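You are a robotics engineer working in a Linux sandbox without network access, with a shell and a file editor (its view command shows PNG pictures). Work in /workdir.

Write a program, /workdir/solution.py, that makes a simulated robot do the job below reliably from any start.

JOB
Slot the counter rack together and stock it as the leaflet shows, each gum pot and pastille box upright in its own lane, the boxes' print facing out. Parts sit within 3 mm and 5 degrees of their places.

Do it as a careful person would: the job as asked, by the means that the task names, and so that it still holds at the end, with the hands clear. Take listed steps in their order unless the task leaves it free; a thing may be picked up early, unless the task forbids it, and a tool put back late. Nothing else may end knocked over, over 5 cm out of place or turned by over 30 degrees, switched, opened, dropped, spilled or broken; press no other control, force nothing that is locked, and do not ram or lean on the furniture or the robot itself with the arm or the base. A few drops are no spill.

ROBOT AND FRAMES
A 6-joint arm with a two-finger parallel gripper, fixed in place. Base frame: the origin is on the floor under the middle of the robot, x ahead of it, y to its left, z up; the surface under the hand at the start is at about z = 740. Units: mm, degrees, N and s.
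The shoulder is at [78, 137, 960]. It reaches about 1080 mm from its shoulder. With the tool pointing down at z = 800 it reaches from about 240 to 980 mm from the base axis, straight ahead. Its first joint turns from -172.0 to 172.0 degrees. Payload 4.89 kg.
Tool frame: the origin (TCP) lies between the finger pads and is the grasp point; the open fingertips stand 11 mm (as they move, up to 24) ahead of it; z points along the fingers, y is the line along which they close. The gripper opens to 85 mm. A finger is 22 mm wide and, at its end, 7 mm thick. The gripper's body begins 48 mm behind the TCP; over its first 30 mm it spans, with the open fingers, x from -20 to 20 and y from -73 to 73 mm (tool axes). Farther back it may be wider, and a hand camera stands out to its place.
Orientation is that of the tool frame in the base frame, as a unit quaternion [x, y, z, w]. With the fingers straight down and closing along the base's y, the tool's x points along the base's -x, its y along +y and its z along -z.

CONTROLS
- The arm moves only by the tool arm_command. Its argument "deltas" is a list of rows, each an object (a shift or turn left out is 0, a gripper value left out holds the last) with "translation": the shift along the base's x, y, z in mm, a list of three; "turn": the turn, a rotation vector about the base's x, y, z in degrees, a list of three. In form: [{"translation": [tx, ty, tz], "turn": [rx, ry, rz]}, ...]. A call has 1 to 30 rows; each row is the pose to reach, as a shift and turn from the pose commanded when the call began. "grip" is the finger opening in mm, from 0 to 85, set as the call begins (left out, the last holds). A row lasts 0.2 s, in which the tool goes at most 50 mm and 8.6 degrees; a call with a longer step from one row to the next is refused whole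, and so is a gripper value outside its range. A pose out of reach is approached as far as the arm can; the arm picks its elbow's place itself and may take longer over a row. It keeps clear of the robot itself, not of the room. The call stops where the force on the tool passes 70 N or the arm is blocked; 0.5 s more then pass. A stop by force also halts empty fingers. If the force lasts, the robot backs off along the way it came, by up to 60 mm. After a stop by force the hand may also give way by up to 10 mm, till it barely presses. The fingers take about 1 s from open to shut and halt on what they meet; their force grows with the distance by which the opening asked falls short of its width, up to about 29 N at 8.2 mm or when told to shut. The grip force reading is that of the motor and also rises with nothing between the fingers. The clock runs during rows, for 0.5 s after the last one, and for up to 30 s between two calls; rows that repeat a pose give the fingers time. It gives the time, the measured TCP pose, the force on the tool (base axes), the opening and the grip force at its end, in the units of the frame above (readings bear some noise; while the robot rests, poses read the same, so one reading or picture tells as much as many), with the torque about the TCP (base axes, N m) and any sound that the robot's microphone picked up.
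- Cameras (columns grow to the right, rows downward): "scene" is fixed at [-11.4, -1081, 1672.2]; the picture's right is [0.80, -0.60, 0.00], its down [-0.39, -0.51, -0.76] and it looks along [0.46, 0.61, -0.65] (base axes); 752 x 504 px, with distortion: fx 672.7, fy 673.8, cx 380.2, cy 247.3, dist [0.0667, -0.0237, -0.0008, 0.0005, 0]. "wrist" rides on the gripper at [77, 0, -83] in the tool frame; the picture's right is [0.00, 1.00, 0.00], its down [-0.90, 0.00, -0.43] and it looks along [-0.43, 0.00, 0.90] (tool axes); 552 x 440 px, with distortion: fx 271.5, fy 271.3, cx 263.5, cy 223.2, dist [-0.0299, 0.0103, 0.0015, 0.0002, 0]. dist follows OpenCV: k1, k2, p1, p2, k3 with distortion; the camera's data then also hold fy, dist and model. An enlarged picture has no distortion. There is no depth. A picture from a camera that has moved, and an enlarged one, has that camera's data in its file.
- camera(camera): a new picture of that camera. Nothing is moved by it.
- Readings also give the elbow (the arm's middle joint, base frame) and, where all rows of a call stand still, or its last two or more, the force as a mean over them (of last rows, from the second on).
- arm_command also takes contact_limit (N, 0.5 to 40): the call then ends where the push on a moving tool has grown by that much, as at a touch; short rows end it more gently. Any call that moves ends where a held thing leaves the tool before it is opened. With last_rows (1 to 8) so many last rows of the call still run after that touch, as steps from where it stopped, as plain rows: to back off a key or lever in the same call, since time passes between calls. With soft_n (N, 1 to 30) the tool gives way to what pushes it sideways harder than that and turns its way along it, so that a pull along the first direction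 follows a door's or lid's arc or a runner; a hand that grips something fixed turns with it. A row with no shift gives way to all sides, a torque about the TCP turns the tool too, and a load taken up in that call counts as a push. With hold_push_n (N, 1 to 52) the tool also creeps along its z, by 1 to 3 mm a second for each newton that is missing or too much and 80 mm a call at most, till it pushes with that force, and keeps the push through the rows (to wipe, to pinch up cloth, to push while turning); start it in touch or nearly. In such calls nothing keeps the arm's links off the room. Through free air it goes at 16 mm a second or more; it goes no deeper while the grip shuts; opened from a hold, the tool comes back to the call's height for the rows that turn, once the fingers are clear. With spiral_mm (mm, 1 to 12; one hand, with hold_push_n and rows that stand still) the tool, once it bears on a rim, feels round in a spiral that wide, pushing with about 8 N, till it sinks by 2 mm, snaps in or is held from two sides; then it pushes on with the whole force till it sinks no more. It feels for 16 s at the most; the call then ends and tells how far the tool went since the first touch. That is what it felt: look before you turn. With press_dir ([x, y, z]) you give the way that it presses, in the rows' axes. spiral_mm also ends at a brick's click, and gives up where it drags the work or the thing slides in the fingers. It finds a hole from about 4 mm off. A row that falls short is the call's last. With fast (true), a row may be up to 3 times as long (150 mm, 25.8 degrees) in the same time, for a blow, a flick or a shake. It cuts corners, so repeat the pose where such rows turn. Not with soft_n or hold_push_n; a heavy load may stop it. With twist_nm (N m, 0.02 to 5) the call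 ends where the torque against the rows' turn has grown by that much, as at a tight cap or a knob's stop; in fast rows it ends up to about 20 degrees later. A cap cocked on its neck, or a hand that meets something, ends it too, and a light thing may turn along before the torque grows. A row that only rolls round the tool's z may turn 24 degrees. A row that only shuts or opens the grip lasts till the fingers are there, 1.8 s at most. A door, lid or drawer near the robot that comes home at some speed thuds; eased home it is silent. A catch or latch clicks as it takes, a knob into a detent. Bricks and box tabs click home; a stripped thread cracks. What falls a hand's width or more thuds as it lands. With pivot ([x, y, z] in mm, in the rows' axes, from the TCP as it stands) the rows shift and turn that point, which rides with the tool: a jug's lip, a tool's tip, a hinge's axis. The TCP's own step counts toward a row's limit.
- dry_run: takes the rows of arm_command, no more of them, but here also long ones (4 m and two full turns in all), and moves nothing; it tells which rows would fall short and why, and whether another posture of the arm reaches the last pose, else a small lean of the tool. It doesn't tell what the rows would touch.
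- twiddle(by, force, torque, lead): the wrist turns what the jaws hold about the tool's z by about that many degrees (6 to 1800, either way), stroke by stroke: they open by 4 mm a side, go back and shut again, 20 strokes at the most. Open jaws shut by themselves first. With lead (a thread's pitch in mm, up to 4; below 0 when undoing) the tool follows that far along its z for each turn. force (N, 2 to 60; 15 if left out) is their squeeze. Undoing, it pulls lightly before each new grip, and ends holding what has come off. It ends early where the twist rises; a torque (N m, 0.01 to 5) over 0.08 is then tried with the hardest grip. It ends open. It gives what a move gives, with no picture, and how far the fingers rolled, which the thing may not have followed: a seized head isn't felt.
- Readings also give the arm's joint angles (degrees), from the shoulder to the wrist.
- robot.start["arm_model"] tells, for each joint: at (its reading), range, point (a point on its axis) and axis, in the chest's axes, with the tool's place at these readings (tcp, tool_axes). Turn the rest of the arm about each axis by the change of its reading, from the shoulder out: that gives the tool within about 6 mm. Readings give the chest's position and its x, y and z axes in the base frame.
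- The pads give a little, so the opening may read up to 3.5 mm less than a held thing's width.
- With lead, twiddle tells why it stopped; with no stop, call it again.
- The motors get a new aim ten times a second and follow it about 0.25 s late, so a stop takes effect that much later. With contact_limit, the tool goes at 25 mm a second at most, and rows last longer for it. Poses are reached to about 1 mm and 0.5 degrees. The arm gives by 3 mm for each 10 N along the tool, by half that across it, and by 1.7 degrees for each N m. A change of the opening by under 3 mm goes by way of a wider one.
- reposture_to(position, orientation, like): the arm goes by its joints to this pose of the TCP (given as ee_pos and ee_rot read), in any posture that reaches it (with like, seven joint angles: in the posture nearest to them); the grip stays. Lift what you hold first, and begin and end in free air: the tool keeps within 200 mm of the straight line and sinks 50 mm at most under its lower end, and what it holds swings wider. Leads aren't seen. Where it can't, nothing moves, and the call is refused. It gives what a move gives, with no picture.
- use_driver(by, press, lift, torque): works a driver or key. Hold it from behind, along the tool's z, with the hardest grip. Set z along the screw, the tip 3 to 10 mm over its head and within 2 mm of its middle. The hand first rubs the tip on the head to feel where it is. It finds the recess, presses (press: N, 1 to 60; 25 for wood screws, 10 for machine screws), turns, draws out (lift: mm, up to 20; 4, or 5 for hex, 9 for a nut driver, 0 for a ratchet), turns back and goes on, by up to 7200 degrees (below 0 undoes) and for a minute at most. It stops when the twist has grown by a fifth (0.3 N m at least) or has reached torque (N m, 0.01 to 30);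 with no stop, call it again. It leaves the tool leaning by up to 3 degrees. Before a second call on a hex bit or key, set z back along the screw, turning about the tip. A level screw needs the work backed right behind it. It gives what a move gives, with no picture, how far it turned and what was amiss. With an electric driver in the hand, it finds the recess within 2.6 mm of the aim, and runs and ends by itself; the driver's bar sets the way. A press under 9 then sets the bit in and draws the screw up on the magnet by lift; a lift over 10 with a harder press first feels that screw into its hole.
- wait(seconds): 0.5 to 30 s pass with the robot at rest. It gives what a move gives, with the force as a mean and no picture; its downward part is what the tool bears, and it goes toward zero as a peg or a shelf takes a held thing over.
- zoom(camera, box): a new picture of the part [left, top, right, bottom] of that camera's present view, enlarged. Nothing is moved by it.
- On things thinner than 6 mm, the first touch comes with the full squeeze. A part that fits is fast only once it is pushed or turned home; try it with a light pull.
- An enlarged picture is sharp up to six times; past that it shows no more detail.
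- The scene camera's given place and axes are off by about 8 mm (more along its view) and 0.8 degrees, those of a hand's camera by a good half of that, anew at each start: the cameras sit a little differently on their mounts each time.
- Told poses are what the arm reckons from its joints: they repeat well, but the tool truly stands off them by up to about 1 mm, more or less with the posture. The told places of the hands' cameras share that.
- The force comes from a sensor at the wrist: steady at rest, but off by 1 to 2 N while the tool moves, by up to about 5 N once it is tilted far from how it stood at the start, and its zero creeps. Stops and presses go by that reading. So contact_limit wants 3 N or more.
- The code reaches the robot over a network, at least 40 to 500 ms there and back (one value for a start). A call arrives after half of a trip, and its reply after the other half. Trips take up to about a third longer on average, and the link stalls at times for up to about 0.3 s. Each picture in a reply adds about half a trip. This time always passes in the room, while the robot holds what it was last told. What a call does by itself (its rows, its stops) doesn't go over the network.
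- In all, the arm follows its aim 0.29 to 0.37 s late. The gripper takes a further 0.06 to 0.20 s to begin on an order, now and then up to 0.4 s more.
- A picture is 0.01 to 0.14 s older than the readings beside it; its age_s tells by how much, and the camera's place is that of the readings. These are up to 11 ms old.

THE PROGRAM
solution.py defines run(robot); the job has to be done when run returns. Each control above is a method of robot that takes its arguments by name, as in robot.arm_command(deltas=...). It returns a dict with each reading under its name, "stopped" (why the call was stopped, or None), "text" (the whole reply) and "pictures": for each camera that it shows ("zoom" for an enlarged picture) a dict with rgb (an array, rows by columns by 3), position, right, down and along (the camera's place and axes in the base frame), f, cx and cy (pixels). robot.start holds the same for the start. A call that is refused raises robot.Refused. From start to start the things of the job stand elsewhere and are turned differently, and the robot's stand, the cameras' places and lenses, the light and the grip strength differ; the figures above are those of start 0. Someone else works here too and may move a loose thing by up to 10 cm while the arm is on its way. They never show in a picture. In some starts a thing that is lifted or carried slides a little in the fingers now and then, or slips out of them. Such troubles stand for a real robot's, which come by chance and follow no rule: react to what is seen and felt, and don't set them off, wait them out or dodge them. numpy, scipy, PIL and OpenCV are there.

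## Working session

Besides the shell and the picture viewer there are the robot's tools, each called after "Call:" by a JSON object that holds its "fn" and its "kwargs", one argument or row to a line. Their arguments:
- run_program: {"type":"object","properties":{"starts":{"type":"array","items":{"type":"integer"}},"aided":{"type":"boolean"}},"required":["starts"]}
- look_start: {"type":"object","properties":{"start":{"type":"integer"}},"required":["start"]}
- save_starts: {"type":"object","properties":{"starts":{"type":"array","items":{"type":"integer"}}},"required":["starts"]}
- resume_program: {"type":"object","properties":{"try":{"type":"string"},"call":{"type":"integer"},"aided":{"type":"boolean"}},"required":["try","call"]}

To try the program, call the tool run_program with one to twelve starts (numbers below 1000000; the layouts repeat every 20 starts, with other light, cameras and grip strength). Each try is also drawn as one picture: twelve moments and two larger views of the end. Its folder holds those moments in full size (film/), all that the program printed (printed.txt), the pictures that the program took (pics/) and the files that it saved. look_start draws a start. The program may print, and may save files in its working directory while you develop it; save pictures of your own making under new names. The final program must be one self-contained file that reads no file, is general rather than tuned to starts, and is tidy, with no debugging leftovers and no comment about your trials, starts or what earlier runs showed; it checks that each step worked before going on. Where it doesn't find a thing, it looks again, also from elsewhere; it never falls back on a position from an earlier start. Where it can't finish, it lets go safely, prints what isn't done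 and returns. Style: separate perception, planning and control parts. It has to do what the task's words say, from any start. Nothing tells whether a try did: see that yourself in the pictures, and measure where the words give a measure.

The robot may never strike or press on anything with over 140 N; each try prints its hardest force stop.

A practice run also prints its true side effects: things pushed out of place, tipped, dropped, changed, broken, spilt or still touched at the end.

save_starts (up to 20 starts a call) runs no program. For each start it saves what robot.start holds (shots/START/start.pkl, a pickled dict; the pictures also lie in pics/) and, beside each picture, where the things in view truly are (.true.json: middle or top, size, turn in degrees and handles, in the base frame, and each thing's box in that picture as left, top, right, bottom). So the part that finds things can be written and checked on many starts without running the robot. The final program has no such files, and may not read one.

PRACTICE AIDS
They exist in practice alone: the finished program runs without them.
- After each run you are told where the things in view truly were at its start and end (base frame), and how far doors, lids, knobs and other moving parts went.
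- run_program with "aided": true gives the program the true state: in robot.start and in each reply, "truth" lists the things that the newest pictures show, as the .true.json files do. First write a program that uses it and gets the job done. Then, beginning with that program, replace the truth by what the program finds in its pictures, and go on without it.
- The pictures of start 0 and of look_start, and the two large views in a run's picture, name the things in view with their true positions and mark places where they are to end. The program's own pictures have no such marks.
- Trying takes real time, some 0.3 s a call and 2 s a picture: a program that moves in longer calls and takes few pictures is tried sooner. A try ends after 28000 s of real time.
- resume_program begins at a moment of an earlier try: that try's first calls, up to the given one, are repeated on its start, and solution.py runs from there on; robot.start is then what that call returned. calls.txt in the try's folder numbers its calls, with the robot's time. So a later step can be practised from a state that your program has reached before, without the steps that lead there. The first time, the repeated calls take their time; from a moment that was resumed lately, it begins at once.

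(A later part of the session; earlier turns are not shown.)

```bash
cd /workdir && cat src/d_kin.py src/d_plan.py src/e_arm.py
```

```text
# ================================================================ planning

DOWN = turn(y=180)


class Kinematics:
    """Reach and wrist angle of the arm, in the posture that it has at the start."""

    ROLL_LIMIT = 166.0

    def __init__(self, start):
        model = start["arm_model"]
        points, axes = np.array(model["point"]), np.array(model["axis"])
        across = axes[1]

        def span(a, b):
            return np.linalg.norm(np.cross(points[b] - points[a], across))

        self.shoulder = points[0] + start["chest position"]
        self.length = span(1, 3) + span(3, 4)
        self.sideways = (points[5] - points[0]) @ across
        self.wrist = abs((points[6] - points[5]) @ axes[5])
        self.hand = (np.array(model["tcp"]) - points[5]) @ axes[6]

    def wrist_joints(self, pose):
        """The middles of the three wrist housings, from the hand to the forearm."""
        first = pose[:3, 3] - self.hand * pose[:3, 2]
        x, y, _ = first - self.shoulder
        swing = np.arctan2(y, x) - np.arcsin(min(1.0, self.sideways / np.hypot(x, y)))
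        left = np.array([-np.sin(swing), np.cos(swing), 0])
        second = first - self.wrist * unit(np.cross(pose[:3, 2], left))
        return np.array([first, second, second - self.sideways * left])

    def solve(self, pose):
        """First joint's angle, last joint's angle, and the reach that is to spare."""
        first, second, third = self.wrist_joints(pose)
        link, stretch = second - first, np.linalg.norm(third - self.shoulder)
        roll = np.degrees(np.arctan2(np.cross(link, pose[:3, 0]) @ pose[:3, 2], link @ pose[:3, 0]))
        room = np.hypot(*(first - self.shoulder)[:2]) - 230
        return self.bearing(third), roll, min(self.length - stretch, stretch - 170, room)

    def reaches(self, pose, spare=8.0):
        _, roll, margin = self.solve(pose)
        return abs(roll) <= self.ROLL_LIMIT and margin >= spare

    def bearing(self, point):
        return np.degrees(np.arctan2(point[1] - self.shoulder[1], point[0] - self.shoulder[0]))

    def leaned(self, pose):
        """The pose with the fingers leaning outward as little as brings it within reach."""
        bearing = np.radians(self.bearing(pose[:3, 3]))
        for lean in range(0, 62, 2):
            result = turn(lean * np.sin(bearing), -lean * np.cos(bearing)) @ pose
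            result[:3, 3] = pose[:3, 3]
            if self.solve(result)[2] >= 8.0:
                return result
        return pose

    def line(self, start, goal, step, angle):
        """Poses from start to goal, turning the way round that the last joint allows."""
        def split(pose):
            axis = np.cross([0, 0, -1], pose[:3, 2])
            lean = unit(axis) * np.degrees(np.arctan2(np.linalg.norm(axis), -pose[2, 2]))
            return lean, yaw_of(turn(*-lean) @ pose @ DOWN)

        (lean0, yaw0), (lean1, yaw1) = split(start), split(goal)
        (swing0, roll0, _), (swing1, roll1, _) = self.solve(start), self.solve(goal)
        allowed = swing1 - swing0 - roll1 + roll0
        spin = allowed + wrap(yaw1 - yaw0 - allowed)
        way = goal[:3, 3] - start[:3, 3]
        count = int(max(np.linalg.norm(way) / step, (abs(spin) + np.linalg.norm(lean1 - lean0)) / angle))
        speeds = np.array([1 / 3, 2 / 3] + [1] * (count - 1) + [2 / 3, 1 / 3] if count else [1.0])
        return [shift(*(start[:3, 3] + s * way)) @ turn(*(lean0 + s * (lean1 - lean0))) @ turn(z=yaw0 + s * spin) @ DOWN
                for s in speeds.cumsum() / speeds.sum()]


GRIP_WIDTHS = {"box": 46.0, "pot": 37.6}
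SYMMETRIES = {"rail": (0, 180), "header": (0, 180), "box": (0, 180), "pot": range(0, 360, 10)}


def leaflet_steps():
    """Kind, colour and place in the rack of every part, in the leaflet's order."""
    across = turn(z=90)
    return ([("divider", "white", shift(x, 0, SLOT_FLOOR) @ across) for x in SLOT_XS[1:3]]
            + [("side panel", "teal", shift(x, 0, SLOT_FLOOR) @ across) for x in SLOT_XS[::3]]
            + [("rail", "yellow", shift(0, MIDDLE_NOTCH, HIGH_TIER)), ("rail", "yellow", shift(0, FRONT_NOTCH, LOW_TIER)),
               ("header", "teal", shift(0, BACK_NOTCH, HIGH_TIER))]
            + [("box", c, shift(x, 27.5, HIGH_TIER)) for c, x in (("purple", 65), ("red", 0), ("orange", -65))]
            + [("pot", c, shift(x, -27.8, LOW_TIER)) for c, x in (("blue", 65), ("green", 0), ("pink", -65))])


@dataclass
class Grasp:
    """The tool's pose in a thing's frame, the thing's width there, and how much the grasp is disliked."""
    tool: np.ndarray
    width: float
    cost: float = 0.0

    @property
    def opening(self):
        return self.width + 8.0

    @property
    def closing(self):
        """The opening to ask for: a gentle squeeze, except across the thickness of a plate."""
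        return self.width - 3.2 if self.width > 6 else 0.0


def pinch(point, yaw, pitch, width, cost=0.0):
    """The grasp that has a point of the thing between the pads, 9 mm from their ends."""
    tool = shift(*point) @ turn(z=yaw) @ turn(y=-pitch) @ DOWN @ shift(z=9 - fingertip(width))
    return Grasp(tool, width, cost + abs(pitch) / 5)


def top_grasps(kind):
    width = GRIP_WIDTHS.get(kind, 5.0)
    if kind == "pot":
        return [pinch((0, 0, 61), 0, pitch, width) for pitch in (0, 10, 20, 25, 30, 35, 40, 50)]
    if kind == "box":
        return [pinch((0, -2, 69), yaw, pitch, width) for yaw in (90, -90) for pitch in (0, 10, -10, 20, -20, 30, 40)]
    point = {"divider": (1, 0, 50.5), "side panel": (8, 0, 48), "rail": (0, 0, 21.5), "header": (0, 0, 98)}[kind]
    return [pinch(point, yaw, pitch, width) for yaw in (0, 180) for pitch in (0, 10, 20, 30)]


def end_grasps():
    """Slanting grasps at the end of a rail, for where the header board leaves no room above it."""
    return [pinch((inset - 112, 0, 15), 0, pitch, 5.0) for inset, pitch in ((1, 30), (3, 35), (5, 40), (7, 45))]


class Obstacles:
    """Distances from the hand and the wrist to the things on the table."""

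    def __init__(self, things, kinematics):
        points = np.concatenate([[[0, 0, 0]]] + [apply(t.pose, t.shape.points) for t in things])
        self.points = points[np.unique(np.int32(points / 3), axis=0, return_index=True)[1]]
        self.kinematics = kinematics

    def distance(self, points):
        """The least level distance to any of the points."""
        return cKDTree(self.points[:, :2]).query(points[:, :2])[0].min()

    def clearance(self, tool, opening):
        """The least gap while the hand comes straight down to a pose."""
        blocks = np.array(finger_blocks(opening) + HOUSING_BLOCKS, float)
        middles, halves = blocks.mean(2), np.ptp(blocks, axis=2) / 2
        centres, extents = apply(tool, middles), halves @ np.abs(tool[:3, :3]).T
        gaps = [30.0, (centres - extents)[:, 2].min() - TABLE_Z + 3]
        for middle, half, centre, extent in zip(middles, halves, centres, extents):
            offsets = self.points - centre
            near = self.points[np.all(np.abs(offsets[:, :2]) < extent[:2] + 10, 1) & (offsets[:, 2] > -extent[2] - 10)]
            if len(near):
                passing = near - np.arange(0, 130, 8)[:, None, None] * [0, 0, 1]
                gaps.append((np.abs(apply(inverse(tool), passing) - middle) - half).max(2).min())
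        joints = self.kinematics.wrist_joints(tool)
        for centre in np.r_[joints, (joints[1:] + joints[:-1]) / 2]:
            gaps += [np.linalg.norm(self.points - centre, axis=1).min() - 70, centre[2] - 70 - TABLE_Z]
        return min(gaps)


@dataclass
class Plan:
    """A grasp, with the thing's pose before and after, each turned by a symmetry to suit the arm."""
    grasp: Grasp
    source: np.ndarray
    target: np.ndarray
    cost: float


def plan_transfer(thing, target, grasps, obstacles):
    """The best way to take a thing to a target in one grasp, or None."""
    kinematics = obstacles.kinematics

    def best_turn(pose, grasp):
        options = [(np.inf, pose)]
        for angle in SYMMETRIES.get(thing.kind, (0,)):
            tool = pose @ turn(z=angle) @ grasp.tool
            outward = tool[:2, 2] @ unit(tool[:2, 3] - kinematics.shoulder[:2])
            if outward > -0.2 and kinematics.reaches(tool) and kinematics.reaches(shift(z=45) @ tool):
                gap = obstacles.clearance(tool, grasp.opening)
                if gap > 0:
                    roll = kinematics.solve(tool)[1]
                    options.append((max(0.0, 5 - gap) ** 2 / 4 + abs(roll) / 150, pose @ turn(z=angle)))
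        return min(options, key=lambda option: option[0])

    best = None
    for grasp in sorted(grasps, key=lambda g: g.cost):
        if best and best.cost <= grasp.cost:
            break
        (take, source), (put, turned) = best_turn(thing.pose, grasp), best_turn(target, grasp)
        if grasp.cost + take + put < (best.cost if best else np.inf):
            best = Plan(grasp, source, turned, grasp.cost + take + put)
    return best


def plan_parking(plate, grasps, stands, things, kinematics):
    """A stand, and the way to take a plate to a groove of it where it can be gripped from above; or None."""
    for stand in stands:
        around = Obstacles([t for t in things if t is not stand], kinematics)
        count = round(2 * stand.shape.high[1] / GROOVE_PITCH)
        for y in (np.arange(count) - (count - 1) / 2) * GROOVE_PITCH:
            target = stand.pose @ shift(0, y, GROOVE_FLOOR)
            if around.distance(apply(target, plate.shape.points)) > 8 and any(
                    around.clearance(target @ g.tool, g.opening) > 1 for g in top_grasps(plate.kind) if not g.cost):
                plan = plan_transfer(plate, target, grasps, Obstacles(things, kinematics))
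                if plan:
                    return stand, plan
    return None


def in_the_way(thing, plan, kinematics):
    obstacle = Obstacles([thing], kinematics)
    return any(obstacle.clearance(pose @ plan.grasp.tool, plan.grasp.opening) < 3 for pose in (plan.source, plan.target))


def free_spots(thing, things, base, kinematics):
    """Empty places on the table among the things, best first."""
    others = [t for t in things if t is not thing]
    points = np.concatenate([apply(t.pose, t.shape.points[::5])[:, :2] for t in others])
    hull = cv2.convexHull(np.float32(np.r_[points, [thing.centre[:2]]]))
    spots = []
    for x, y in np.mgrid[-500:501:20, -700:701:20].reshape(2, -1).T + base.pose[:2, 3]:
        room = np.hypot(*(points - (x, y)).T).min()
        reach = np.hypot(*((x, y) - kinematics.shoulder[:2]))
        if cv2.pointPolygonTest(hull, (x, y), True) > -30 and room > 85 and 430 < reach < 800:
            spots.append((np.hypot(*(thing.centre[:2] - (x, y))) - 4 * min(room, 130), shift(x, y, TABLE_Z)))
    return [spot for _, spot in sorted(spots, key=lambda s: s[0])]


# ================================================================ control

class Trouble(Exception):
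    """A step did not work out as planned."""


class Arm:
    """Moves the tool to absolute poses. Its pose is the measured one, its aim the one last commanded."""

    def __init__(self, robot):
        self.robot = robot
        self.kinematics = Kinematics(robot.start)
        self.load = []
        self.read(robot.start)
        self.aim = self.pose

    def read(self, reading):
        self.reading = reading
        self.opening = reading["grip_width"]
        self.pose = shift(*reading["ee_pos"])
        self.pose[:3, :3] = Rotation.from_quat(reading["ee_rot"]).as_matrix()

    def follow(self, poses, **options):
        """Goes through the poses; tells whether the last one was reached with no stop."""
        for first in range(0, len(poses), 30):
            part = poses[first:first + 30]
            rows = [{"translation": (p[:3, 3] - self.aim[:3, 3]).tolist(),
                     "turn": as_six(p @ inverse(self.aim))[3:].tolist()} for p in part]
            self.read(self.robot.arm_command(deltas=rows, **options))
            distance, angle = gap_between(part[-1], self.pose)
            if self.reading["stopped"] or distance > 9 or angle > 2:
                way = unit(part[-1][:3, 3] - self.aim[:3, 3])
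                if "row's line" in (self.reading["stopped"] or "") and angle < 2:
                    self.aim = shift(*way * (way @ (self.pose - self.aim)[:3, 3])) @ self.aim
                else:
                    self.aim = self.pose
                return False
            self.aim = part[-1]
        return True

    def path(self, goals, step, angle):
        poses = [self.aim]
        for goal in goals:
            poses += self.kinematics.line(poses[-1], goal, step, angle)
        return poses[1:]

    def move(self, *goals, step=45.0, **options):
        """Goes through free air."""
        if not self.follow(self.path(goals, step, 8.0), **options):
            raise Trouble("the arm was stopped on its way")
        error = as_six(inverse(self.aim) @ self.pose)
        self.aim = self.aim @ nudge(error * (0.3 if np.linalg.norm(error) < 1.2 else 0.8))

    def feel(self, goal, force, step=5.0):
        """Goes slowly toward a pose; tells whether it met that much force before it got there."""
        return not self.follow(self.path([goal], step, 2.0), contact_limit=force)

    def press(self, goal):
        """Aims at a pose close by, whatever is in the way, and gives the force on the tool there."""
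        self.follow(self.path([goal], 4.0, 2.0) + [goal] * 4)
        return np.array(self.reading.get("mean force", self.reading["ft_force"]))

    def grip(self, opening):
        self.follow([self.aim], grip=float(np.clip(opening, 0, 85)))
        return self.opening


class Eyes:
    """Takes views with the two cameras."""

    def __init__(self, robot, arm):
        self.robot, self.arm = robot, arm
        self.first = robot.start["pictures"]
        self.white = {name: table_colour(self.first[name]) for name in ("scene", "wrist")}
        self.correction = {"scene": np.eye(4), "wrist": np.eye(4)}
        self.mounts = [inverse(arm.pose) @ camera_pose(self.first["wrist"])]
        self.mount = self.mounts[0]

    def average_mount(self):
        self.mount = self.mount @ nudge(np.mean([as_six(inverse(self.mount) @ m) for m in self.mounts], axis=0))

    def look(self, camera="wrist", points=None, margin=15):
        """A view enlarged to the points, or else a whole one."""
        lens = self.first[camera]
        size = np.array(lens["rgb"].shape[1::-1])
        box = np.r_[0, 0, size]
        if points is not None:
            pose = self.arm.pose @ self.mount if camera == "wrist" else camera_pose(lens)
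            local = apply(inverse(pose @ self.correction[camera]), points)
            pixels = local[:, :2] / np.maximum(local[:, 2:], 1) * lens["f"] + (lens["cx"], lens["cy"])
            margin = np.maximum(margin, (130 - np.ptp(pixels, axis=0)) / 2)
            low = np.clip(pixels.min(0) - margin, 0, size - 130)
            box = np.r_[low, np.clip(pixels.max(0) + margin, low + 130, size)]
        picture = self.robot.zoom(camera=camera, box=[int(v) for v in box])["pictures"]["zoom"]
        blocks = finger_blocks(self.arm.opening)
        if camera == "wrist":
            self.mounts.append(inverse(self.arm.pose) @ camera_pose(picture))
            self.arm.pose = camera_pose(picture) @ inverse(self.mount)
        else:
            blocks += HOUSING_BLOCKS
        hand = apply(self.arm.pose, joined(*[block(*b) for b in blocks])[0])
        return View(picture, self.white[camera], self.correction[camera], hand)
```

```bash
cd /workdir && cat src/f_bench.py src/g_job.py src/z_dev.py
```

```text
class Bench:
    """Keeps track of where everything is, and goes to look."""

    def __init__(self, arm, eyes):
        self.arm, self.eyes, self.kinematics = arm, eyes, arm.kinematics
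        self.base = Thing("base", "brown")
        self.stands = [Thing("panel stand", "wood"), Thing("rail stand", "wood")]
        grooves = ([("divider", "white", -0.5), ("divider", "white", 0.5),
                    ("side panel", "teal", -1.5), ("side panel", "teal", 1.5)],
                   [("rail", "yellow", 1), ("rail", "yellow", 0), ("header", "teal", -1)])
        for stand, plates in zip(self.stands, grooves):
            for kind, colour, groove in plates:
                Thing(kind, colour).hand_to(stand, shift(0, groove * GROOVE_PITCH, GROOVE_FLOOR))
        self.stock = [Thing(kind, colour) for kind, colour, _ in leaflet_steps() if kind in GRIP_WIDTHS]
        self.parts = [plate for stand in self.stands for plate in stand.load] + self.stock
        self.unseen = [self.base, *self.stands, *self.stock]

    def things(self, without=None):
        """All that has been seen, but for one thing and its load."""
        return [t for t in [self.base, *self.stands, *self.parts]
                if not {t, t.holder or t} & {without, *self.unseen}]

    def obstacles(self, without=None):
        return Obstacles(self.things(without), self.kinematics)

    def safe_height(self):
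        """The height of the TCP at which the hand and its load pass over everything."""
        tops = [apply(t.pose, t.shape.vertices)[:, 2].max() for t in self.things() if t not in self.arm.load]
        hanging = [self.arm.pose[2, 3] - apply(t.pose, t.shape.vertices)[:, 2].min() for t in self.arm.load]
        return max(tops + [TABLE_Z + (180 if self.unseen else 100)]) + max(hanging + [30]) + 25

    def travel(self, goal, **options):
        """Up, across and down to a pose in free air."""
        height = self.safe_height()
        if np.hypot(*(goal - self.arm.aim)[:2, 3]) < 15 and gap_between(goal, self.arm.aim)[1] < 10:
            height = 0
        vias = [self.kinematics.leaned(shift(z=height - pose[2, 3]) @ pose)
                for pose in (self.arm.aim, goal) if pose[2, 3] < height - 3]
        self.arm.move(*vias, goal, **options)

    def viewpoint(self, point, height=1030.0, yaw=0.0):
        """A pose from which the hand camera looks down on a point."""
        ahead = shift(point[0], point[1], height) @ turn(z=self.kinematics.bearing(point) - 12 + yaw)
        for back in range(0, 500, 20):
            pose = ahead @ shift(20 - back) @ turn(y=-back / 10) @ DOWN
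            if self.kinematics.reaches(pose, 25):
                break
        return pose

    def note(self, view, things, doubt=1.0):
        """Searches a view for things standing on the table; gives those that it shows."""
        shown = []
        for thing in things:
            found = search(view, thing, standing_poses(thing.kind), self.things(thing) if doubt == 1 else (), doubt)
            if found.good and view.shows(apply(found.pose, thing.shape.vertices)).mean() > 0.7:
                thing.pose = shift(*found.pose[:2, 3], TABLE_Z) @ turn(z=yaw_of(found.pose))
                shown.append(thing)
        self.unseen = [t for t in self.unseen if t not in shown]
        return shown

    def find(self, thing):
        """Looks where a thing was, then through the scene camera, then all round from above the rack."""
        def from_above():
            self.travel(self.viewpoint(thing.centre))
            return self.note(self.eyes.look(), [thing])

        if thing not in self.unseen and from_above():
            return
        middle = self.arm.pose[:3, 3] if self.base in self.unseen else self.base.centre
        for yaw in (0, -70, 70, -140, 140):
            if self.note(self.eyes.look("scene"), [thing], doubt=8) and from_above():
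                return
            self.travel(self.kinematics.leaned(self.viewpoint(middle, 1120, yaw) @ turn(y=-15)))
            if self.note(self.eyes.look(), [thing]) and from_above():
                return
        raise Trouble(f"the {thing.name} was not found")

    def calibrate(self):
        """Finds how the hand camera sits on its mount, by seeing the base from four sides."""
        base, sightings = self.base, []
        above = shift(*base.centre[:2], 1000) @ turn(z=self.kinematics.bearing(base.centre) - 14)
        for side in (shift(-170, 0, -20) @ turn(y=-20), turn(z=120), turn(), turn(z=-120)):
            self.travel(self.kinematics.leaned(above @ side @ DOWN))
            view = self.eyes.look(points=apply(base.pose, base.shape.vertices), margin=20)
            rough = search(view, base, standing_poses("base"), self.things(base), doubt=8).pose
            sight = unit(rough[:3, 3] - view.eye)
            found = max((fit(view, base, shift(*sight * far) @ rough, (1.5, 1.5, 2, 0.5, 0.5, 1), self.things(base))
                         for far in (-12, -8, -4, 0, 4, 8, 12)), key=lambda f: f.edges)
            found = fit(view, base, found.pose, (1, 1, 2, 0.5, 0.5, 0.5), self.things(base))
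            if found.edges < 0.8:
                return False
            sightings.append((view, found.pose))
        correction, pose, disagreement = mount_correction(sightings)
        if disagreement > 3.5:
            return False
        self.eyes.correction["wrist"], base.pose = correction, pose
        self.eyes.average_mount()
        return True

    def survey(self):
        """Finds everything, first roughly through the scene camera and then with the calibrated hand camera."""
        self.note(View(self.eyes.first["scene"], self.eyes.white["scene"], np.eye(4)), self.unseen, doubt=8)
        for _ in range(4):
            self.find(self.base)
            if self.calibrate():
                break
        else:
            raise Trouble("the hand camera could not be calibrated")
        waiting = [*self.stands, *self.stock]
        while waiting:
            thing = min(waiting, key=lambda t: (t in self.unseen, np.linalg.norm(t.centre - self.arm.pose[:3, 3])))
            shown = []
            if thing not in self.unseen:
                self.travel(self.viewpoint(thing.centre, 1080))
                shown = self.note(self.eyes.look(), waiting)
            if thing not in shown:
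                self.find(thing)
            waiting = [t for t in waiting if t is not thing and t not in shown]

    def follow(self, view, thing):
        """Fits a free-standing thing near where it was; tells whether it is still there."""
        spread = (2.5, 2.5, 0.05, 0.05, 0.05, 4) if thing in self.stock else (2, 2, 0.1, 0.05, 0.05, 0.8)
        found = fit(view, thing, levelled(thing.pose), spread, self.things(thing))
        if found.good:
            thing.pose = found.pose
        return found.good


class Handler:
    """Takes things up and sets them down."""

    def __init__(self, bench):
        self.bench, self.arm, self.eyes = bench, bench.arm, bench.eyes

    def take(self, thing, plan):
        arm, bench, grasp = self.arm, self.bench, plan.grasp
        thing.pose = plan.source
        whole = thing.holder or thing
        tool = thing.pose @ grasp.tool
        rise = next((z for z in (110, 90, 70) if arm.kinematics.reaches(shift(z=z) @ tool)), 45)
        bench.travel(shift(z=rise) @ tool, grip=grasp.opening)
        view = self.eyes.look(points=np.concatenate([apply(t.pose, t.shape.vertices) for t, _ in whole.members()]))
        if not bench.follow(view, whole):
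            raise Trouble(f"the {thing.name} is not where it was")
        if thing.holder:
            found = fit(view, thing, thing.pose, (1.5, 0.3, 0.1, 0.7, 0.05, 0.15), bench.things(thing))
            if not found.good:
                raise Trouble(f"the {thing.name} is not in its groove")
            thing.pose = levelled(found.pose)
        tool = levelled(thing.pose) @ grasp.tool
        arm.move(shift(z=35) @ tool)
        if arm.feel(tool, 5):
            arm.move(shift(z=45) @ tool)
            raise Trouble(f"the fingers met something at the {thing.name}")
        if not grasp.closing + 0.7 < arm.grip(grasp.closing) < grasp.width + 3:
            self.release(grasp.opening)
            raise Trouble(f"the fingers did not close on the {thing.name}")
        thing.hand_to(arm, inverse(grasp.tool))
        self.see_held(thing, self.eyes.look(points=self.held_region(thing)))
        if arm.feel(shift(z=14) @ tool, 12):
            raise Trouble(f"the {thing.name} did not come free")

    def held_region(self, thing):
        points = apply(thing.local, thing.shape.points)
        return apply(self.arm.pose, points[points[:, 0] > (-20 if thing.kind in GRIP_WIDTHS else 0)])

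    def see_held(self, thing, view):
        frame = self.arm.pose @ shift(z=fingertip(self.arm.opening) - 9)
        found = fit(view, thing, thing.pose, (1, 0.4, 0.02, 0.05, 0.02, 0.2), (), frame)
        if found.good:
            thing.pose = found.pose
        return found

    def release(self, opening, rise=45):
        self.arm.grip(opening)
        self.arm.move(shift(z=rise) @ self.arm.aim, step=20)

    def sink(self, goal, free, across):
        """Lowers the load to a pose, giving way to the chamfers that it meets; gives the pose as shifted."""
        arm = self.arm
        sidesteps = iter([1.8, -3.6, 5.4, -7.2])
        for _ in range(8):
            if not arm.feel(goal, 4, step=1.6) or (arm.pose - goal)[2, 3] < 2.5:
                return goal
            touch = arm.aim
            sideways = (arm.press(shift(z=-2.5) @ touch) - free) * (1, 1, 0)
            give = 1.2 * unit(sideways) if np.linalg.norm(sideways) > 1.1 else next(sidesteps, 0) * across
            goal = shift(*give) @ goal
            arm.press(shift(*give) @ shift(z=3) @ touch)
        raise Trouble("it did not go in")

    def put(self, thing, holder, place, rise):
        arm, bench = self.arm, self.bench
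        width = arm.opening
        lead = shift(-6 if thing.kind in ("divider", "side panel") else 0)

        def seat(offset=np.eye(4)):
            return (holder.pose @ place if holder else place) @ offset @ inverse(thing.local)

        bench.travel(shift(z=rise + 22) @ seat(lead))
        if arm.opening < width - 3:
            raise Trouble(f"the {thing.name} slipped out of the fingers")
        view = self.eyes.look(points=apply(arm.pose, [(110, -70, 70), (110, 70, 70), (-30, 0, 0)]))
        self.eyes.look("scene", np.r_[apply(thing.pose, thing.shape.vertices), apply(bench.base.pose, bench.base.shape.vertices)], 5)
        self.see_held(thing, view)
        if holder and not bench.follow(view, holder):
            raise Trouble(f"the {holder.name} is not where it was")
        free = arm.press(shift(z=rise) @ seat(lead))
        across = thing.pose[:3, 1]
        goal = seat()
        if lead[0, 3]:
            goal = self.sink(shift(z=15) @ seat(lead), free, across) @ inverse(seat(lead)) @ seat()
            push = (arm.press(goal) - free) * (1, 1, 0)
            goal = shift(*push / 4) @ shift(z=-15) @ goal
        goal = self.sink(goal, free, across)
        push = arm.press(shift(z=-3) @ goal) - free
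        print('short', (arm.pose - goal)[2, 3], push, as_six(inverse(holder.pose @ place if holder else place) @ thing.pose))
        arm.press(goal)
        thing.hand_to(holder, place) if holder else thing.hand_to(None)
        self.release(width + 8)

    def shift_rail(self, rail):
        """Moves the rail that stands next to the header board to a groove with more room."""
        arm, bench = self.arm, self.bench
        found = plan_parking(rail, end_grasps(), bench.stands[::-1], bench.things(rail), arm.kinematics)
        if not found:
            found = plan_parking(rail, end_grasps(), bench.stands[::-1], [t for t in bench.things(rail) if t not in bench.stock], arm.kinematics)
            if not found:
                raise Trouble("no room at the end of the rail")
            plan = found[1]
            for thing in bench.stock:
                if in_the_way(thing, plan, arm.kinematics):
                    for spot in free_spots(thing, bench.things(), bench.base, arm.kinematics):
                        if not in_the_way(Thing(thing.kind, thing.colour, spot), plan, arm.kinematics):
                            aside = plan_transfer(thing, spot, top_grasps(thing.kind), bench.obstacles(thing))
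                            if aside:
                                self.take(thing, aside)
                                self.put(thing, None, aside.target, 8)
                                break
        stand, plan = found
        self.take(rail, plan)
        groove = inverse(stand.pose) @ plan.target
        hold = shift(stand.shape.high[0]) @ inverse(rail.local)
        mouth = stand.pose @ groove @ shift(stand.shape.low[0])
        if stand is bench.stands[0]:
            bench.travel(shift(z=40) @ mouth @ turn(y=-3) @ hold)
            view = self.eyes.look()
            self.see_held(rail, view)
        arm.move(shift(z=15) @ mouth @ turn(y=-3) @ hold, step=15)
        arm.feel(shift(z=4) @ mouth @ turn(y=-3) @ hold, 4)
        arm.feel(shift(z=0.5) @ mouth @ hold, 4)
        rail.hand_to(stand, groove)
        self.release(plan.grasp.opening)


# ================================================================ job

def run(robot):
    arm = Arm(robot)
    bench = Bench(arm, Eyes(robot, arm))
    handler = Handler(bench)
    bench.survey()
    base = bench.base
    for kind, colour, place in leaflet_steps():
        thing = next(t for t in bench.parts if (t.kind, t.colour) == (kind, colour) and t.holder is not base)
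        for attempt in range(4):
            try:
                plan = plan_transfer(thing, base.pose @ place, top_grasps(kind), bench.obstacles(thing))
                if not plan and kind == "rail":
                    handler.shift_rail(thing)
                    continue
                if not plan or (plan.grasp.cost > 2 and thing in bench.stock):
                    spot = free_spots(thing, bench.things(), base, arm.kinematics)[0]
                    plan = plan_transfer(thing, spot, top_grasps(kind), bench.obstacles(thing))
                    handler.take(thing, plan)
                    handler.put(thing, None, plan.target, 8)
                    continue
                handler.take(thing, plan)
                handler.put(thing, base, inverse(base.pose) @ plan.target, {"header": 66, "pot": 56}.get(kind, 44))
                break
            except Trouble as trouble:
                if arm.load:
                    bench.eyes.look()
                    bench.eyes.look("scene")
                    if "left the tool" not in (arm.reading["stopped"] or ""):
                        return
                    thing.hand_to(None)
                    bench.parts.remove(thing)
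                    break
                bench.find(thing.holder or thing)
    bench.travel(bench.viewpoint(base.centre))
    bench.eyes.look(points=apply(base.pose, base.shape.vertices), margin=40)




# ---- dev logging
import pickle, traceback, time, builtins, zlib
np.set_printoptions(suppress=True, precision=2, linewidth=220)
_LOG = []; _PICS = []; _FITS = []; _S = {'n': 0, 'truth': None}
def log(*a): _LOG.append(' '.join(str(x) for x in a))
def print(*a):
    log('PRINT', *a)
    if a[0] not in ('short', 'TROUBLE'): builtins.print('#%d' % _S['n'], *a)
class _Robot:
    def __init__(s, r): s.r = r; s.start = r.start; s.Refused = r.Refused; s.seen = {}
    def __getattr__(s, name):
        def call(**kw):
            r = getattr(s.r, name)(**kw); _S['n'] += 1
            if name == 'zoom':
                p = dict(r['pictures']['zoom']); r['pictures']['zoom']['n'] = _S['n']; log('#%d zoom' % _S['n'], kw['camera'], kw['box'])
            else:
                extra = [l for l in r['text'].split('\n') if l.split(':')[0] not in ('clock', 'ee_pos', 'ee_rot', 'ft_force', 'ft_torque', 'grip_width', 'finger_force', 'joint angles', 'elbow', 'chest position', 'chest axes', "joints allow a turn about the tool's z of", 'stops so far')]
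                log('#%d' % _S['n'], name[:3], len(kw.get('deltas', ())), {k[:4]: round(v, 1) if np.isscalar(v) else v for k, v in kw.items() if k != 'deltas'} or '', 't', r['clock'], r['ee_pos'], 'F', r['ft_force'], 'w', r['grip_width'], r['finger_force'], 'j6', r['joint angles'][-1], '; '.join(e.replace('the force on the tool changed by as much as was asked', 'TOUCH').split('; the commanded')[0][:150] for e in extra))
            if 'truth' in r: _S['truth'] = r['truth']
            return r
        return call
_NAMES = {'base': 'rack base', 'divider': 'lane divider', 'side panel': 'side panel', 'rail': 'price rail', 'header': 'header board', 'box': 'pastille box', 'pot': 'gum pot', 'panel stand': 'grooved stand', 'rail stand': 'grooved stand'}
def _terr(thing, pose):
    c = apply(pose, thing.shape.middle); ts = [t for t in _S['truth'] or () if t['name'] == _NAMES[thing.kind]]
    if not ts: return ''
    t = min(ts, key=lambda t: np.linalg.norm(c - t['centre']))
    return 'true-est %s yaw %.1f tilt %s/%.1f' % (np.round(pose[:3, :3].T @ (t['centre'] - c), 1), wrap(4 * (t['yaw'] - yaw_of(pose))) / 4, t['tilt'], tilt_of(pose))
_vinit = View.__init__
def _vi(self, picture, white, correction, hand=()):
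    _vinit(self, picture, white, correction, hand); self.n = picture.get('n', 0)
    _PICS.append(dict(n=self.n, picture={k: v for k, v in picture.items() if k != 'rgb'}, white=white, correction=correction, hand=np.float32(hand), truth=_S['truth'], tool=_S['arm'].pose, opening=_S['arm'].opening))
View.__init__ = _vi
_ainit = Arm.__init__
def _ai(self, robot): _ainit(self, robot); _S['arm'] = self
Arm.__init__ = _ai
_fit = fit; _search = search
def _snap(t): return (t.kind, t.colour, t.pose, [(p.kind, p.colour, p.local) for p in t.load])
def fit(view, thing, pose, spread, others=(), frame=None, **kw):
    f = _fit(view, thing, pose, spread, others, frame, **kw)
    if not _S.get('quiet'):
        F = pose if frame is None else frame
        _FITS.append(dict(n=view.n, thing=_snap(thing), pose=pose, spread=spread, others=[_snap(t) for t in others], frame=frame, kw=kw, result=f.pose))
        log('    fit%d' % (len(_FITS) - 1), thing.name, as_six(inverse(F) @ f.pose @ inverse(pose) @ F), 'e%.2f c%.2f' % (f.edges, f.cover), _terr(thing, f.pose))
    return f
def search(view, thing, rests, others=(), *a, **kw):
    q = _S.get('quiet'); _S['quiet'] = True; f = _search(view, thing, rests, others, *a, **kw); _S['quiet'] = q
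    _FITS.append(dict(n=view.n, thing=_snap(thing), pose=f.pose, others=[_snap(t) for t in others], result=f.pose))
    if f.edges: log('    search%d' % (len(_FITS) - 1), thing.name, f.pose[:3, 3].round(), 'e%.2f c%.2f' % (f.edges, f.cover), _terr(thing, f.pose))
    return f
def _wrap(owner, name, quiet=False, show=None):
    if not (hasattr(owner, name) if owner else name in globals()): return
    g = getattr(owner, name) if owner else globals()[name]
    def w(*a, **kw):
        if not show: log('>>', name, *[x.name for x in a if isinstance(x, Thing)])
        q = _S.get('quiet'); _S['quiet'] = quiet or q
        try: r = g(*a, **kw)
        except Trouble as e:
            if not getattr(e, 'told', 0): e.told = 1; print('TROUBLE', name, e)
            raise
        finally: _S['quiet'] = q
        if show: log('  =', name, show(r))
        return r
    setattr(owner, name, w) if owner else globals().__setitem__(name, w)
_wrap(Bench, 'calibrate', True); _wrap(Bench, 'find')
for _n in [n for n in vars(Handler) if n[0] != '_' and n not in ('held_region', 'release', 'see_held') and callable(vars(Handler)[n])]: _wrap(Handler, _n)
_wrap(None, 'mount_correction', show=lambda r: (as_six(r[0]), r[1][:3, 3], round(r[2], 2)))
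_wrap(None, 'plan_transfer', show=lambda p: p and (round(p.grasp.cost, 1), round(p.cost, 1)))
_run = run
def run(robot):
    t0 = time.process_time()
    try: _run(_Robot(robot))
    except Exception: log(traceback.format_exc()); print(traceback.format_exc()[-100:])
    finally:
        log('cpu', time.process_time() - t0)
        open('log.txt', 'w').write('\n'.join(_LOG) + '\n'); pickle.dump(dict(pics=_PICS, fits=_FITS), open('log.pkl', 'wb'))
```

```bash
cd /workdir && for f in build.sh ed.py sum.py show.py dv.py t4.py t5.py aid.py mont.py t1.py; do echo "#### $f"; cat $f; done
```

```text
#### build.sh
#!/bin/bash
cd /workdir; if [ "$1" = final ]; then cat src/[a-y]_*.py > solution.py; else cat src/[a-z]_*.py $1 > solution.py; fi; python3 -c "import solution"
#### ed.py
def sub(f,*pairs):
    s=open(f).read()
    for a,b in zip(pairs[::2],pairs[1::2]):
        assert a in s,(f,a); s=s.replace(a,b)
    open(f,'w').write(s)
#### sum.py
# sum.py RUNPREFIX : anomalies in logs
import sys,glob,re,numpy as np
for d in sorted(glob.glob('runs/'+sys.argv[1]+'*')):
    L=open(d+'/log.txt').read().split('\n'); print('=====',d,L[-2]); n='';step='';shorts=[];on=False;cnt=0
    for l in L:
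        if l.startswith('#'): n=l.split()[0]
        if l.startswith('>> ') and len(l.split())>2: step=l[3:]
        if 'mount_corr' in l: on=True
        bad=False
        m=re.search(r'e(\d\.\d+) c(\d\.\d+)( true-est \[(.*)\] yaw (\S+) tilt (\d+)/(\S+))?',l)
        if m and on and 'search' not in l:
            bad='-q' in sys.argv and (float(m[1])<0.55 or float(m[2])<0.45)
            if m[3]: bad|=np.abs(np.array(m[4].split(),float)).max()>2.2 or abs(float(m[6])-float(m[7]))>1.5
        if 'PRINT short' in l: shorts.append('%.1f'%float(l.split()[2])); continue
        if 'stopped' in l and ('TOUCH' not in l or '-t' in sys.argv) or 'PRINT TROUBLE' in l or 'Error' in l or 'heard' in l or 'NOTE' in l: bad=True
        cnt+=bad
        if bad and cnt<9: print(n,step,'|',re.sub(r'\s+',' ',l)[:170])
    print('short',' '.join(shorts))
#### show.py
# show.py cols size run:pN run:fK ...
from dv import *
import sys
ims=[];R={}
for a in sys.argv[3:]:
    if ':' in a: name,a=a.split(':')
    r=R.setdefault(name,Run(name)); ims.append(r.raw(int(a[1:])) if a[0]=='p' else r.show(int(a[1:])))
mont(ims,'/workdir/pics/m.png',int(sys.argv[1]),int(sys.argv[2]))
#### dv.py
import glob,pickle,json,time,os
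for f in sorted(glob.glob('/workdir/src/[a-y]_*.py')): exec(compile(open(f).read(),f,'exec'))
from mont import mont
np.set_printoptions(suppress=True,precision=2,linewidth=200)
def mk():
    T={'base':Thing('base','brown'),'ps':Thing('panel stand','wood'),'rs':Thing('rail stand','wood')}
    for k,c,y in(('divider','white',-19),('divider','white',19),('side panel','teal',-57),('side panel','teal',57)): Thing(k,c).hand_to(T['ps'],shift(0,y,8))
    for k,c,y in(('rail','yellow',38),('rail','yellow',0),('header','teal',-38)): Thing(k,c).hand_to(T['rs'],shift(0,y,8))
    for c in('pink','green','blue'): T[c]=Thing('pot',c)
    for c in('orange','red','purple'): T[c]=Thing('box',c)
    return T
def truths(tr):
    g=lambda n:[t for t in tr if t['name']==n]; P=lambda ts:shift(*np.mean([t['centre'][:2] for t in ts],0),740)@turn(z=ts[0]['yaw'])
    D={'base':P(g('rack base')),'ps':P(g('side panel')),'rs':P(g('price rail')[1:])}
    for c,t in zip(('pink','green','blue'),g('gum pot')): D[c]=P([t])
    for c,t in zip(('orange','red','purple'),g('pastille box')): D[c]=P([t])
    return D
def overlay(view,items,im=None,k=1):
    if im is None: im=cv2.resize(np.uint8(np.clip(view.rgb[...,::-1]*.55,0,1)**.75*255),None,fx=k,fy=k,interpolation=cv2.INTER_CUBIC)
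    for th,pose,*o in items:
        e=Edges(view,th.members(),pose,o[0] if o else [])
        for u in (view.project(apply(pose,e.points))+.5)*k: cv2.circle(im,(int(u[0]),int(u[1])),0 if k==1 else 1,(255,0,255),-1)
    return im
class Run:
    def __init__(s,name):
        s.dir=glob.glob('/workdir/runs/'+name)[-1]; L=pickle.load(open(s.dir+'/log.pkl','rb')); s.fits=L['fits']
        files=sorted(glob.glob(s.dir+'/pics/*_zoom.png'),key=lambda f:int(os.path.basename(f).split('_')[0]))
        ps=[p for p in L['pics'] if p['n']]
        for p,f in zip(ps,files): p['file']=f
        s.pics={p['n']:p for p in ps}
    def view(s,n):
        p=s.pics[n]; v=View(dict(p['picture'],rgb=cv2.imread(p['file'])[...,::-1]),p['white'],p['correction'],p['hand']); v.n=n; v.tool=p['tool']; v.truth=p['truth']; return v
    def raw(s,n): return cv2.imread(s.pics[n]['file'])
    def case(s,k):
        f=s.fits[k]
        def mkT(x):
            t=Thing(*x[:3])
            for kind,c,l in x[3]: Thing(kind,c).hand_to(t,l)
            return t
        return s.view(f['n']),mkT(f['thing']),f,[mkT(o) for o in f['others']]
    def show(s,k,pose=None):
        v,t,f,o=s.case(k); return overlay(v,[(t,f['result'] if pose is None else pose,o)])
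#### t4.py
from dv import *
from multiprocessing import Pool
def one(k):
    st=pickle.load(open(f'shots/{k}/start.pkl','rb')); K=Kinematics(st)
    tr=json.load(open(f'shots/{k}/pics/000_scene.true.json')); tr=tr if isinstance(tr,list) else tr['things']
    T=mk()
    try: D=truths(tr)
    except Exception as e: return f'{k} notruth'
    for n in T:
        if n in D: T[n].pose=D[n]
    parts=T['ps'].load+T['rs'].load+[t for t in T.values() if t.kind in GRIP_WIDTHS]; base=T['base']; allt=parts+[base,T['ps'],T['rs']]
    out=[]
    for kind,c,place in leaflet_steps():
        t=next(t for t in parts if (t.kind,t.colour)==(kind,c) and t.holder is not base)
        O=Obstacles([x for x in allt if x is not t],K)
        p=plan_transfer(t,base.pose@place,top_grasps(kind),O)
        if not p and kind=='rail':
            p=plan_parking(t,end_grasps(),[T['rs'],T['ps']],[x for x in allt if x is not t],K)
            if not p: p=plan_parking(t,end_grasps(),[T['rs'],T['ps']],[x for x in allt if x is not t and x.kind not in GRIP_WIDTHS],K); out.append('B')
            if p: out.append(p[0].kind[0].upper()); p=p[1]
        out.append(f'{kind[0]}{p.grasp.cost*5:.0f}/{p.cost-p.grasp.cost:.0f}' if p else kind[0]+'--')
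        t.hand_to(base,place)
    return f'{k} '+' '.join(out)
print('\n'.join(Pool(4).map(one,range(20))))
#### t5.py
from dv import *
import sys
from multiprocessing import Pool
NAMES = {'base': 'rack base', 'divider': 'lane divider', 'side panel': 'side panel', 'rail': 'price rail', 'header': 'header board', 'box': 'pastille box', 'pot': 'gum pot'}
def one(name):
    R=Run(name); out=[name]
    j=json.load(open(R.dir+'/pics/000_scene.json')); v0=View(dict(j,rgb=cv2.imread(R.dir+'/pics/000_scene.png')),np.ones(3),np.eye(4))
    first={}; last={}
    for f in R.fits:
        key=f['thing'][:2]; c=apply(f['result'],SHAPES[key[0]].middle)
        if f['n']==0: first[key]=c
        elif 'spread' in f and key not in last and key in first: last[key]=apply(f['pose'],SHAPES[key[0]].middle)
    C=scene_correction(v0,[(first[k],last[k]) for k in last])
    for k,f in enumerate(R.fits):
        if f.get('frame') is None or f['n']+1 not in R.pics or k+1>=len(R.fits) or R.fits[k+1]['thing'][0]!='base': continue
        w,t,f,_=R.case(k); _,base,fb,others=R.case(k+1)
        others=[o for o in others if gap_between(o.pose,f['result'])[0]>15]
        R.pics[f['n']+1]['correction']=C; s=R.view(f['n']+1)
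        b=fit([w],base,base.pose,(.6,.6,.1,.05,.05,.2),others+[t]); base.pose=b.pose
        a=fit([s],base,base.pose,(1.5,1.5,.05,.02,.02,.02),others+[t]); 
        s.pose=base.pose@inverse(a.pose)@s.pose
        frame=w.pose@inverse(w.pose)@w.tool@shift(z=15)
        tr=min([x for x in s.truth+w.truth if x['name']==NAMES[t.kind]],key=lambda x:np.linalg.norm(t.centre-x['centre']))
        res=[]
        for d in ([0,0,0,0,0,0],[2,0,-12,0,2,0]):
            p=frame@nudge(d)@inverse(frame)@t.pose
            if d[2] and np.linalg.norm(t.centre-tr['centre'])>5: continue
            g=fit([w,s],t,p,(2.5,.3,8,.05,2.5,.2),others+[base]+base.load,frame)
            res.append(f"{np.round(g.pose[:3,:3].T@(tr['centre']-apply(g.pose,t.shape.middle)),1)} p{as_six(inverse(t.pose)@g.pose)[4]:.1f} e{g.edges:.2f} c{g.cover:.2f}")
        out.append(f"{f['n']} {t.kind[:4]} b{b.edges:.2f} a{np.round(as_six(inverse(base.pose)@a.pose)[:2],1)}{a.edges:.2f} "+' | '.join(res))
    return '\n'.join(out)
print('\n'.join(Pool(4).map(one,sys.argv[1:])))
#### aid.py
_sh = Handler.see_held
def _see(self, thing, view):
    ts = [t for t in _S['truth'] or () if t['name'] == _NAMES[thing.kind]]
    if ts:
        t = min(ts, key=lambda t: np.linalg.norm(thing.centre - t['centre'])); d = t['centre'] - thing.centre
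        if np.linalg.norm(d) > 2.5 or t['tilt'] > 1:
            log('NOTE slide', thing.name, self.arm.pose[:3, :3].T @ d, 'tilt', t['tilt'])
            if np.linalg.norm(d) < 40: thing.pose = shift(*d) @ thing.pose
    if thing.kind not in GRIP_WIDTHS: return _sh(self, thing, view)
Handler.see_held = _see
#### mont.py
import sys,cv2,numpy as np
def mont(ims,out,cols=3,size=None):
    ims=[cv2.imread(i) if isinstance(i,str) else i for i in ims]
    if size: ims=[cv2.resize(i,(size,int(i.shape[0]*size/i.shape[1])),interpolation=cv2.INTER_AREA) for i in ims]
    h=max(i.shape[0] for i in ims); w=max(i.shape[1] for i in ims)
    rows=(len(ims)+cols-1)//cols
    M=np.zeros((rows*h,min(cols,len(ims))*w,3),np.uint8)
    for k,i in enumerate(ims): M[k//cols*h:k//cols*h+i.shape[0],k%cols*w:k%cols*w+i.shape[1]]=i
    cv2.imwrite(out,M)
if __name__=='__main__':
    mont(sys.argv[3:],'/workdir/pics/m.png',int(sys.argv[1]),int(sys.argv[2]))
#### t1.py
from dv import *
for i in range(20):
    s=pickle.load(open(f'shots/{i}/start.pkl','rb')); D=truths(json.load(open(f'shots/{i}/pics/000_scene.true.json'))['things'])
    p=s['pictures']['scene']; v=View(p,table_colour(p),np.eye(4)); t0=time.time(); out=''
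    for n,t in mk().items():
        f=search(v,t,standing_poses(t.kind),doubt=8); e=as_six(inverse(D[n])@f.pose); a=e[5] if t.kind!='pot' else 0
        if t.kind=='box': a=wrap(2*a)/2
        d=np.hypot(*e[:2])
        if n=='base' or d>45 or abs(a)>8 or not f.good: out+=' | %s %.0f %.0f° e%.2f c%.2f'%(n,d,a,f.edges,f.cover)
    print(i,'%.1fs'%(time.time()-t0),out)
```

```bash
cd /workdir && ls shots/7/pics runs/015_start1 runs/015_start1/film | head -50; nproc; python3 mont.py 2 752 shots/7/pics/000_scene.png shots/12/pics/000_scene.png shots/1/pics/000_scene.png shots/4/pics/000_scene.png
```

```text
runs/015_start1:
calls.txt
film
film.png
log.pkl
log.txt
pics
printed.txt
solution.py

runs/015_start1/film:
00_0s.png
01_26s.png
02_53s.png
03_78s.png
04_107s.png
05_141s.png
06_187s.png
07_237s.png
08_296s.png
09_372s.png
10_468s.png
11_576s.png

shots/7/pics:
000_scene.json
000_scene.png
000_scene.true.json
000_wrist.json
000_wrist.png
000_wrist.true.json
2
```

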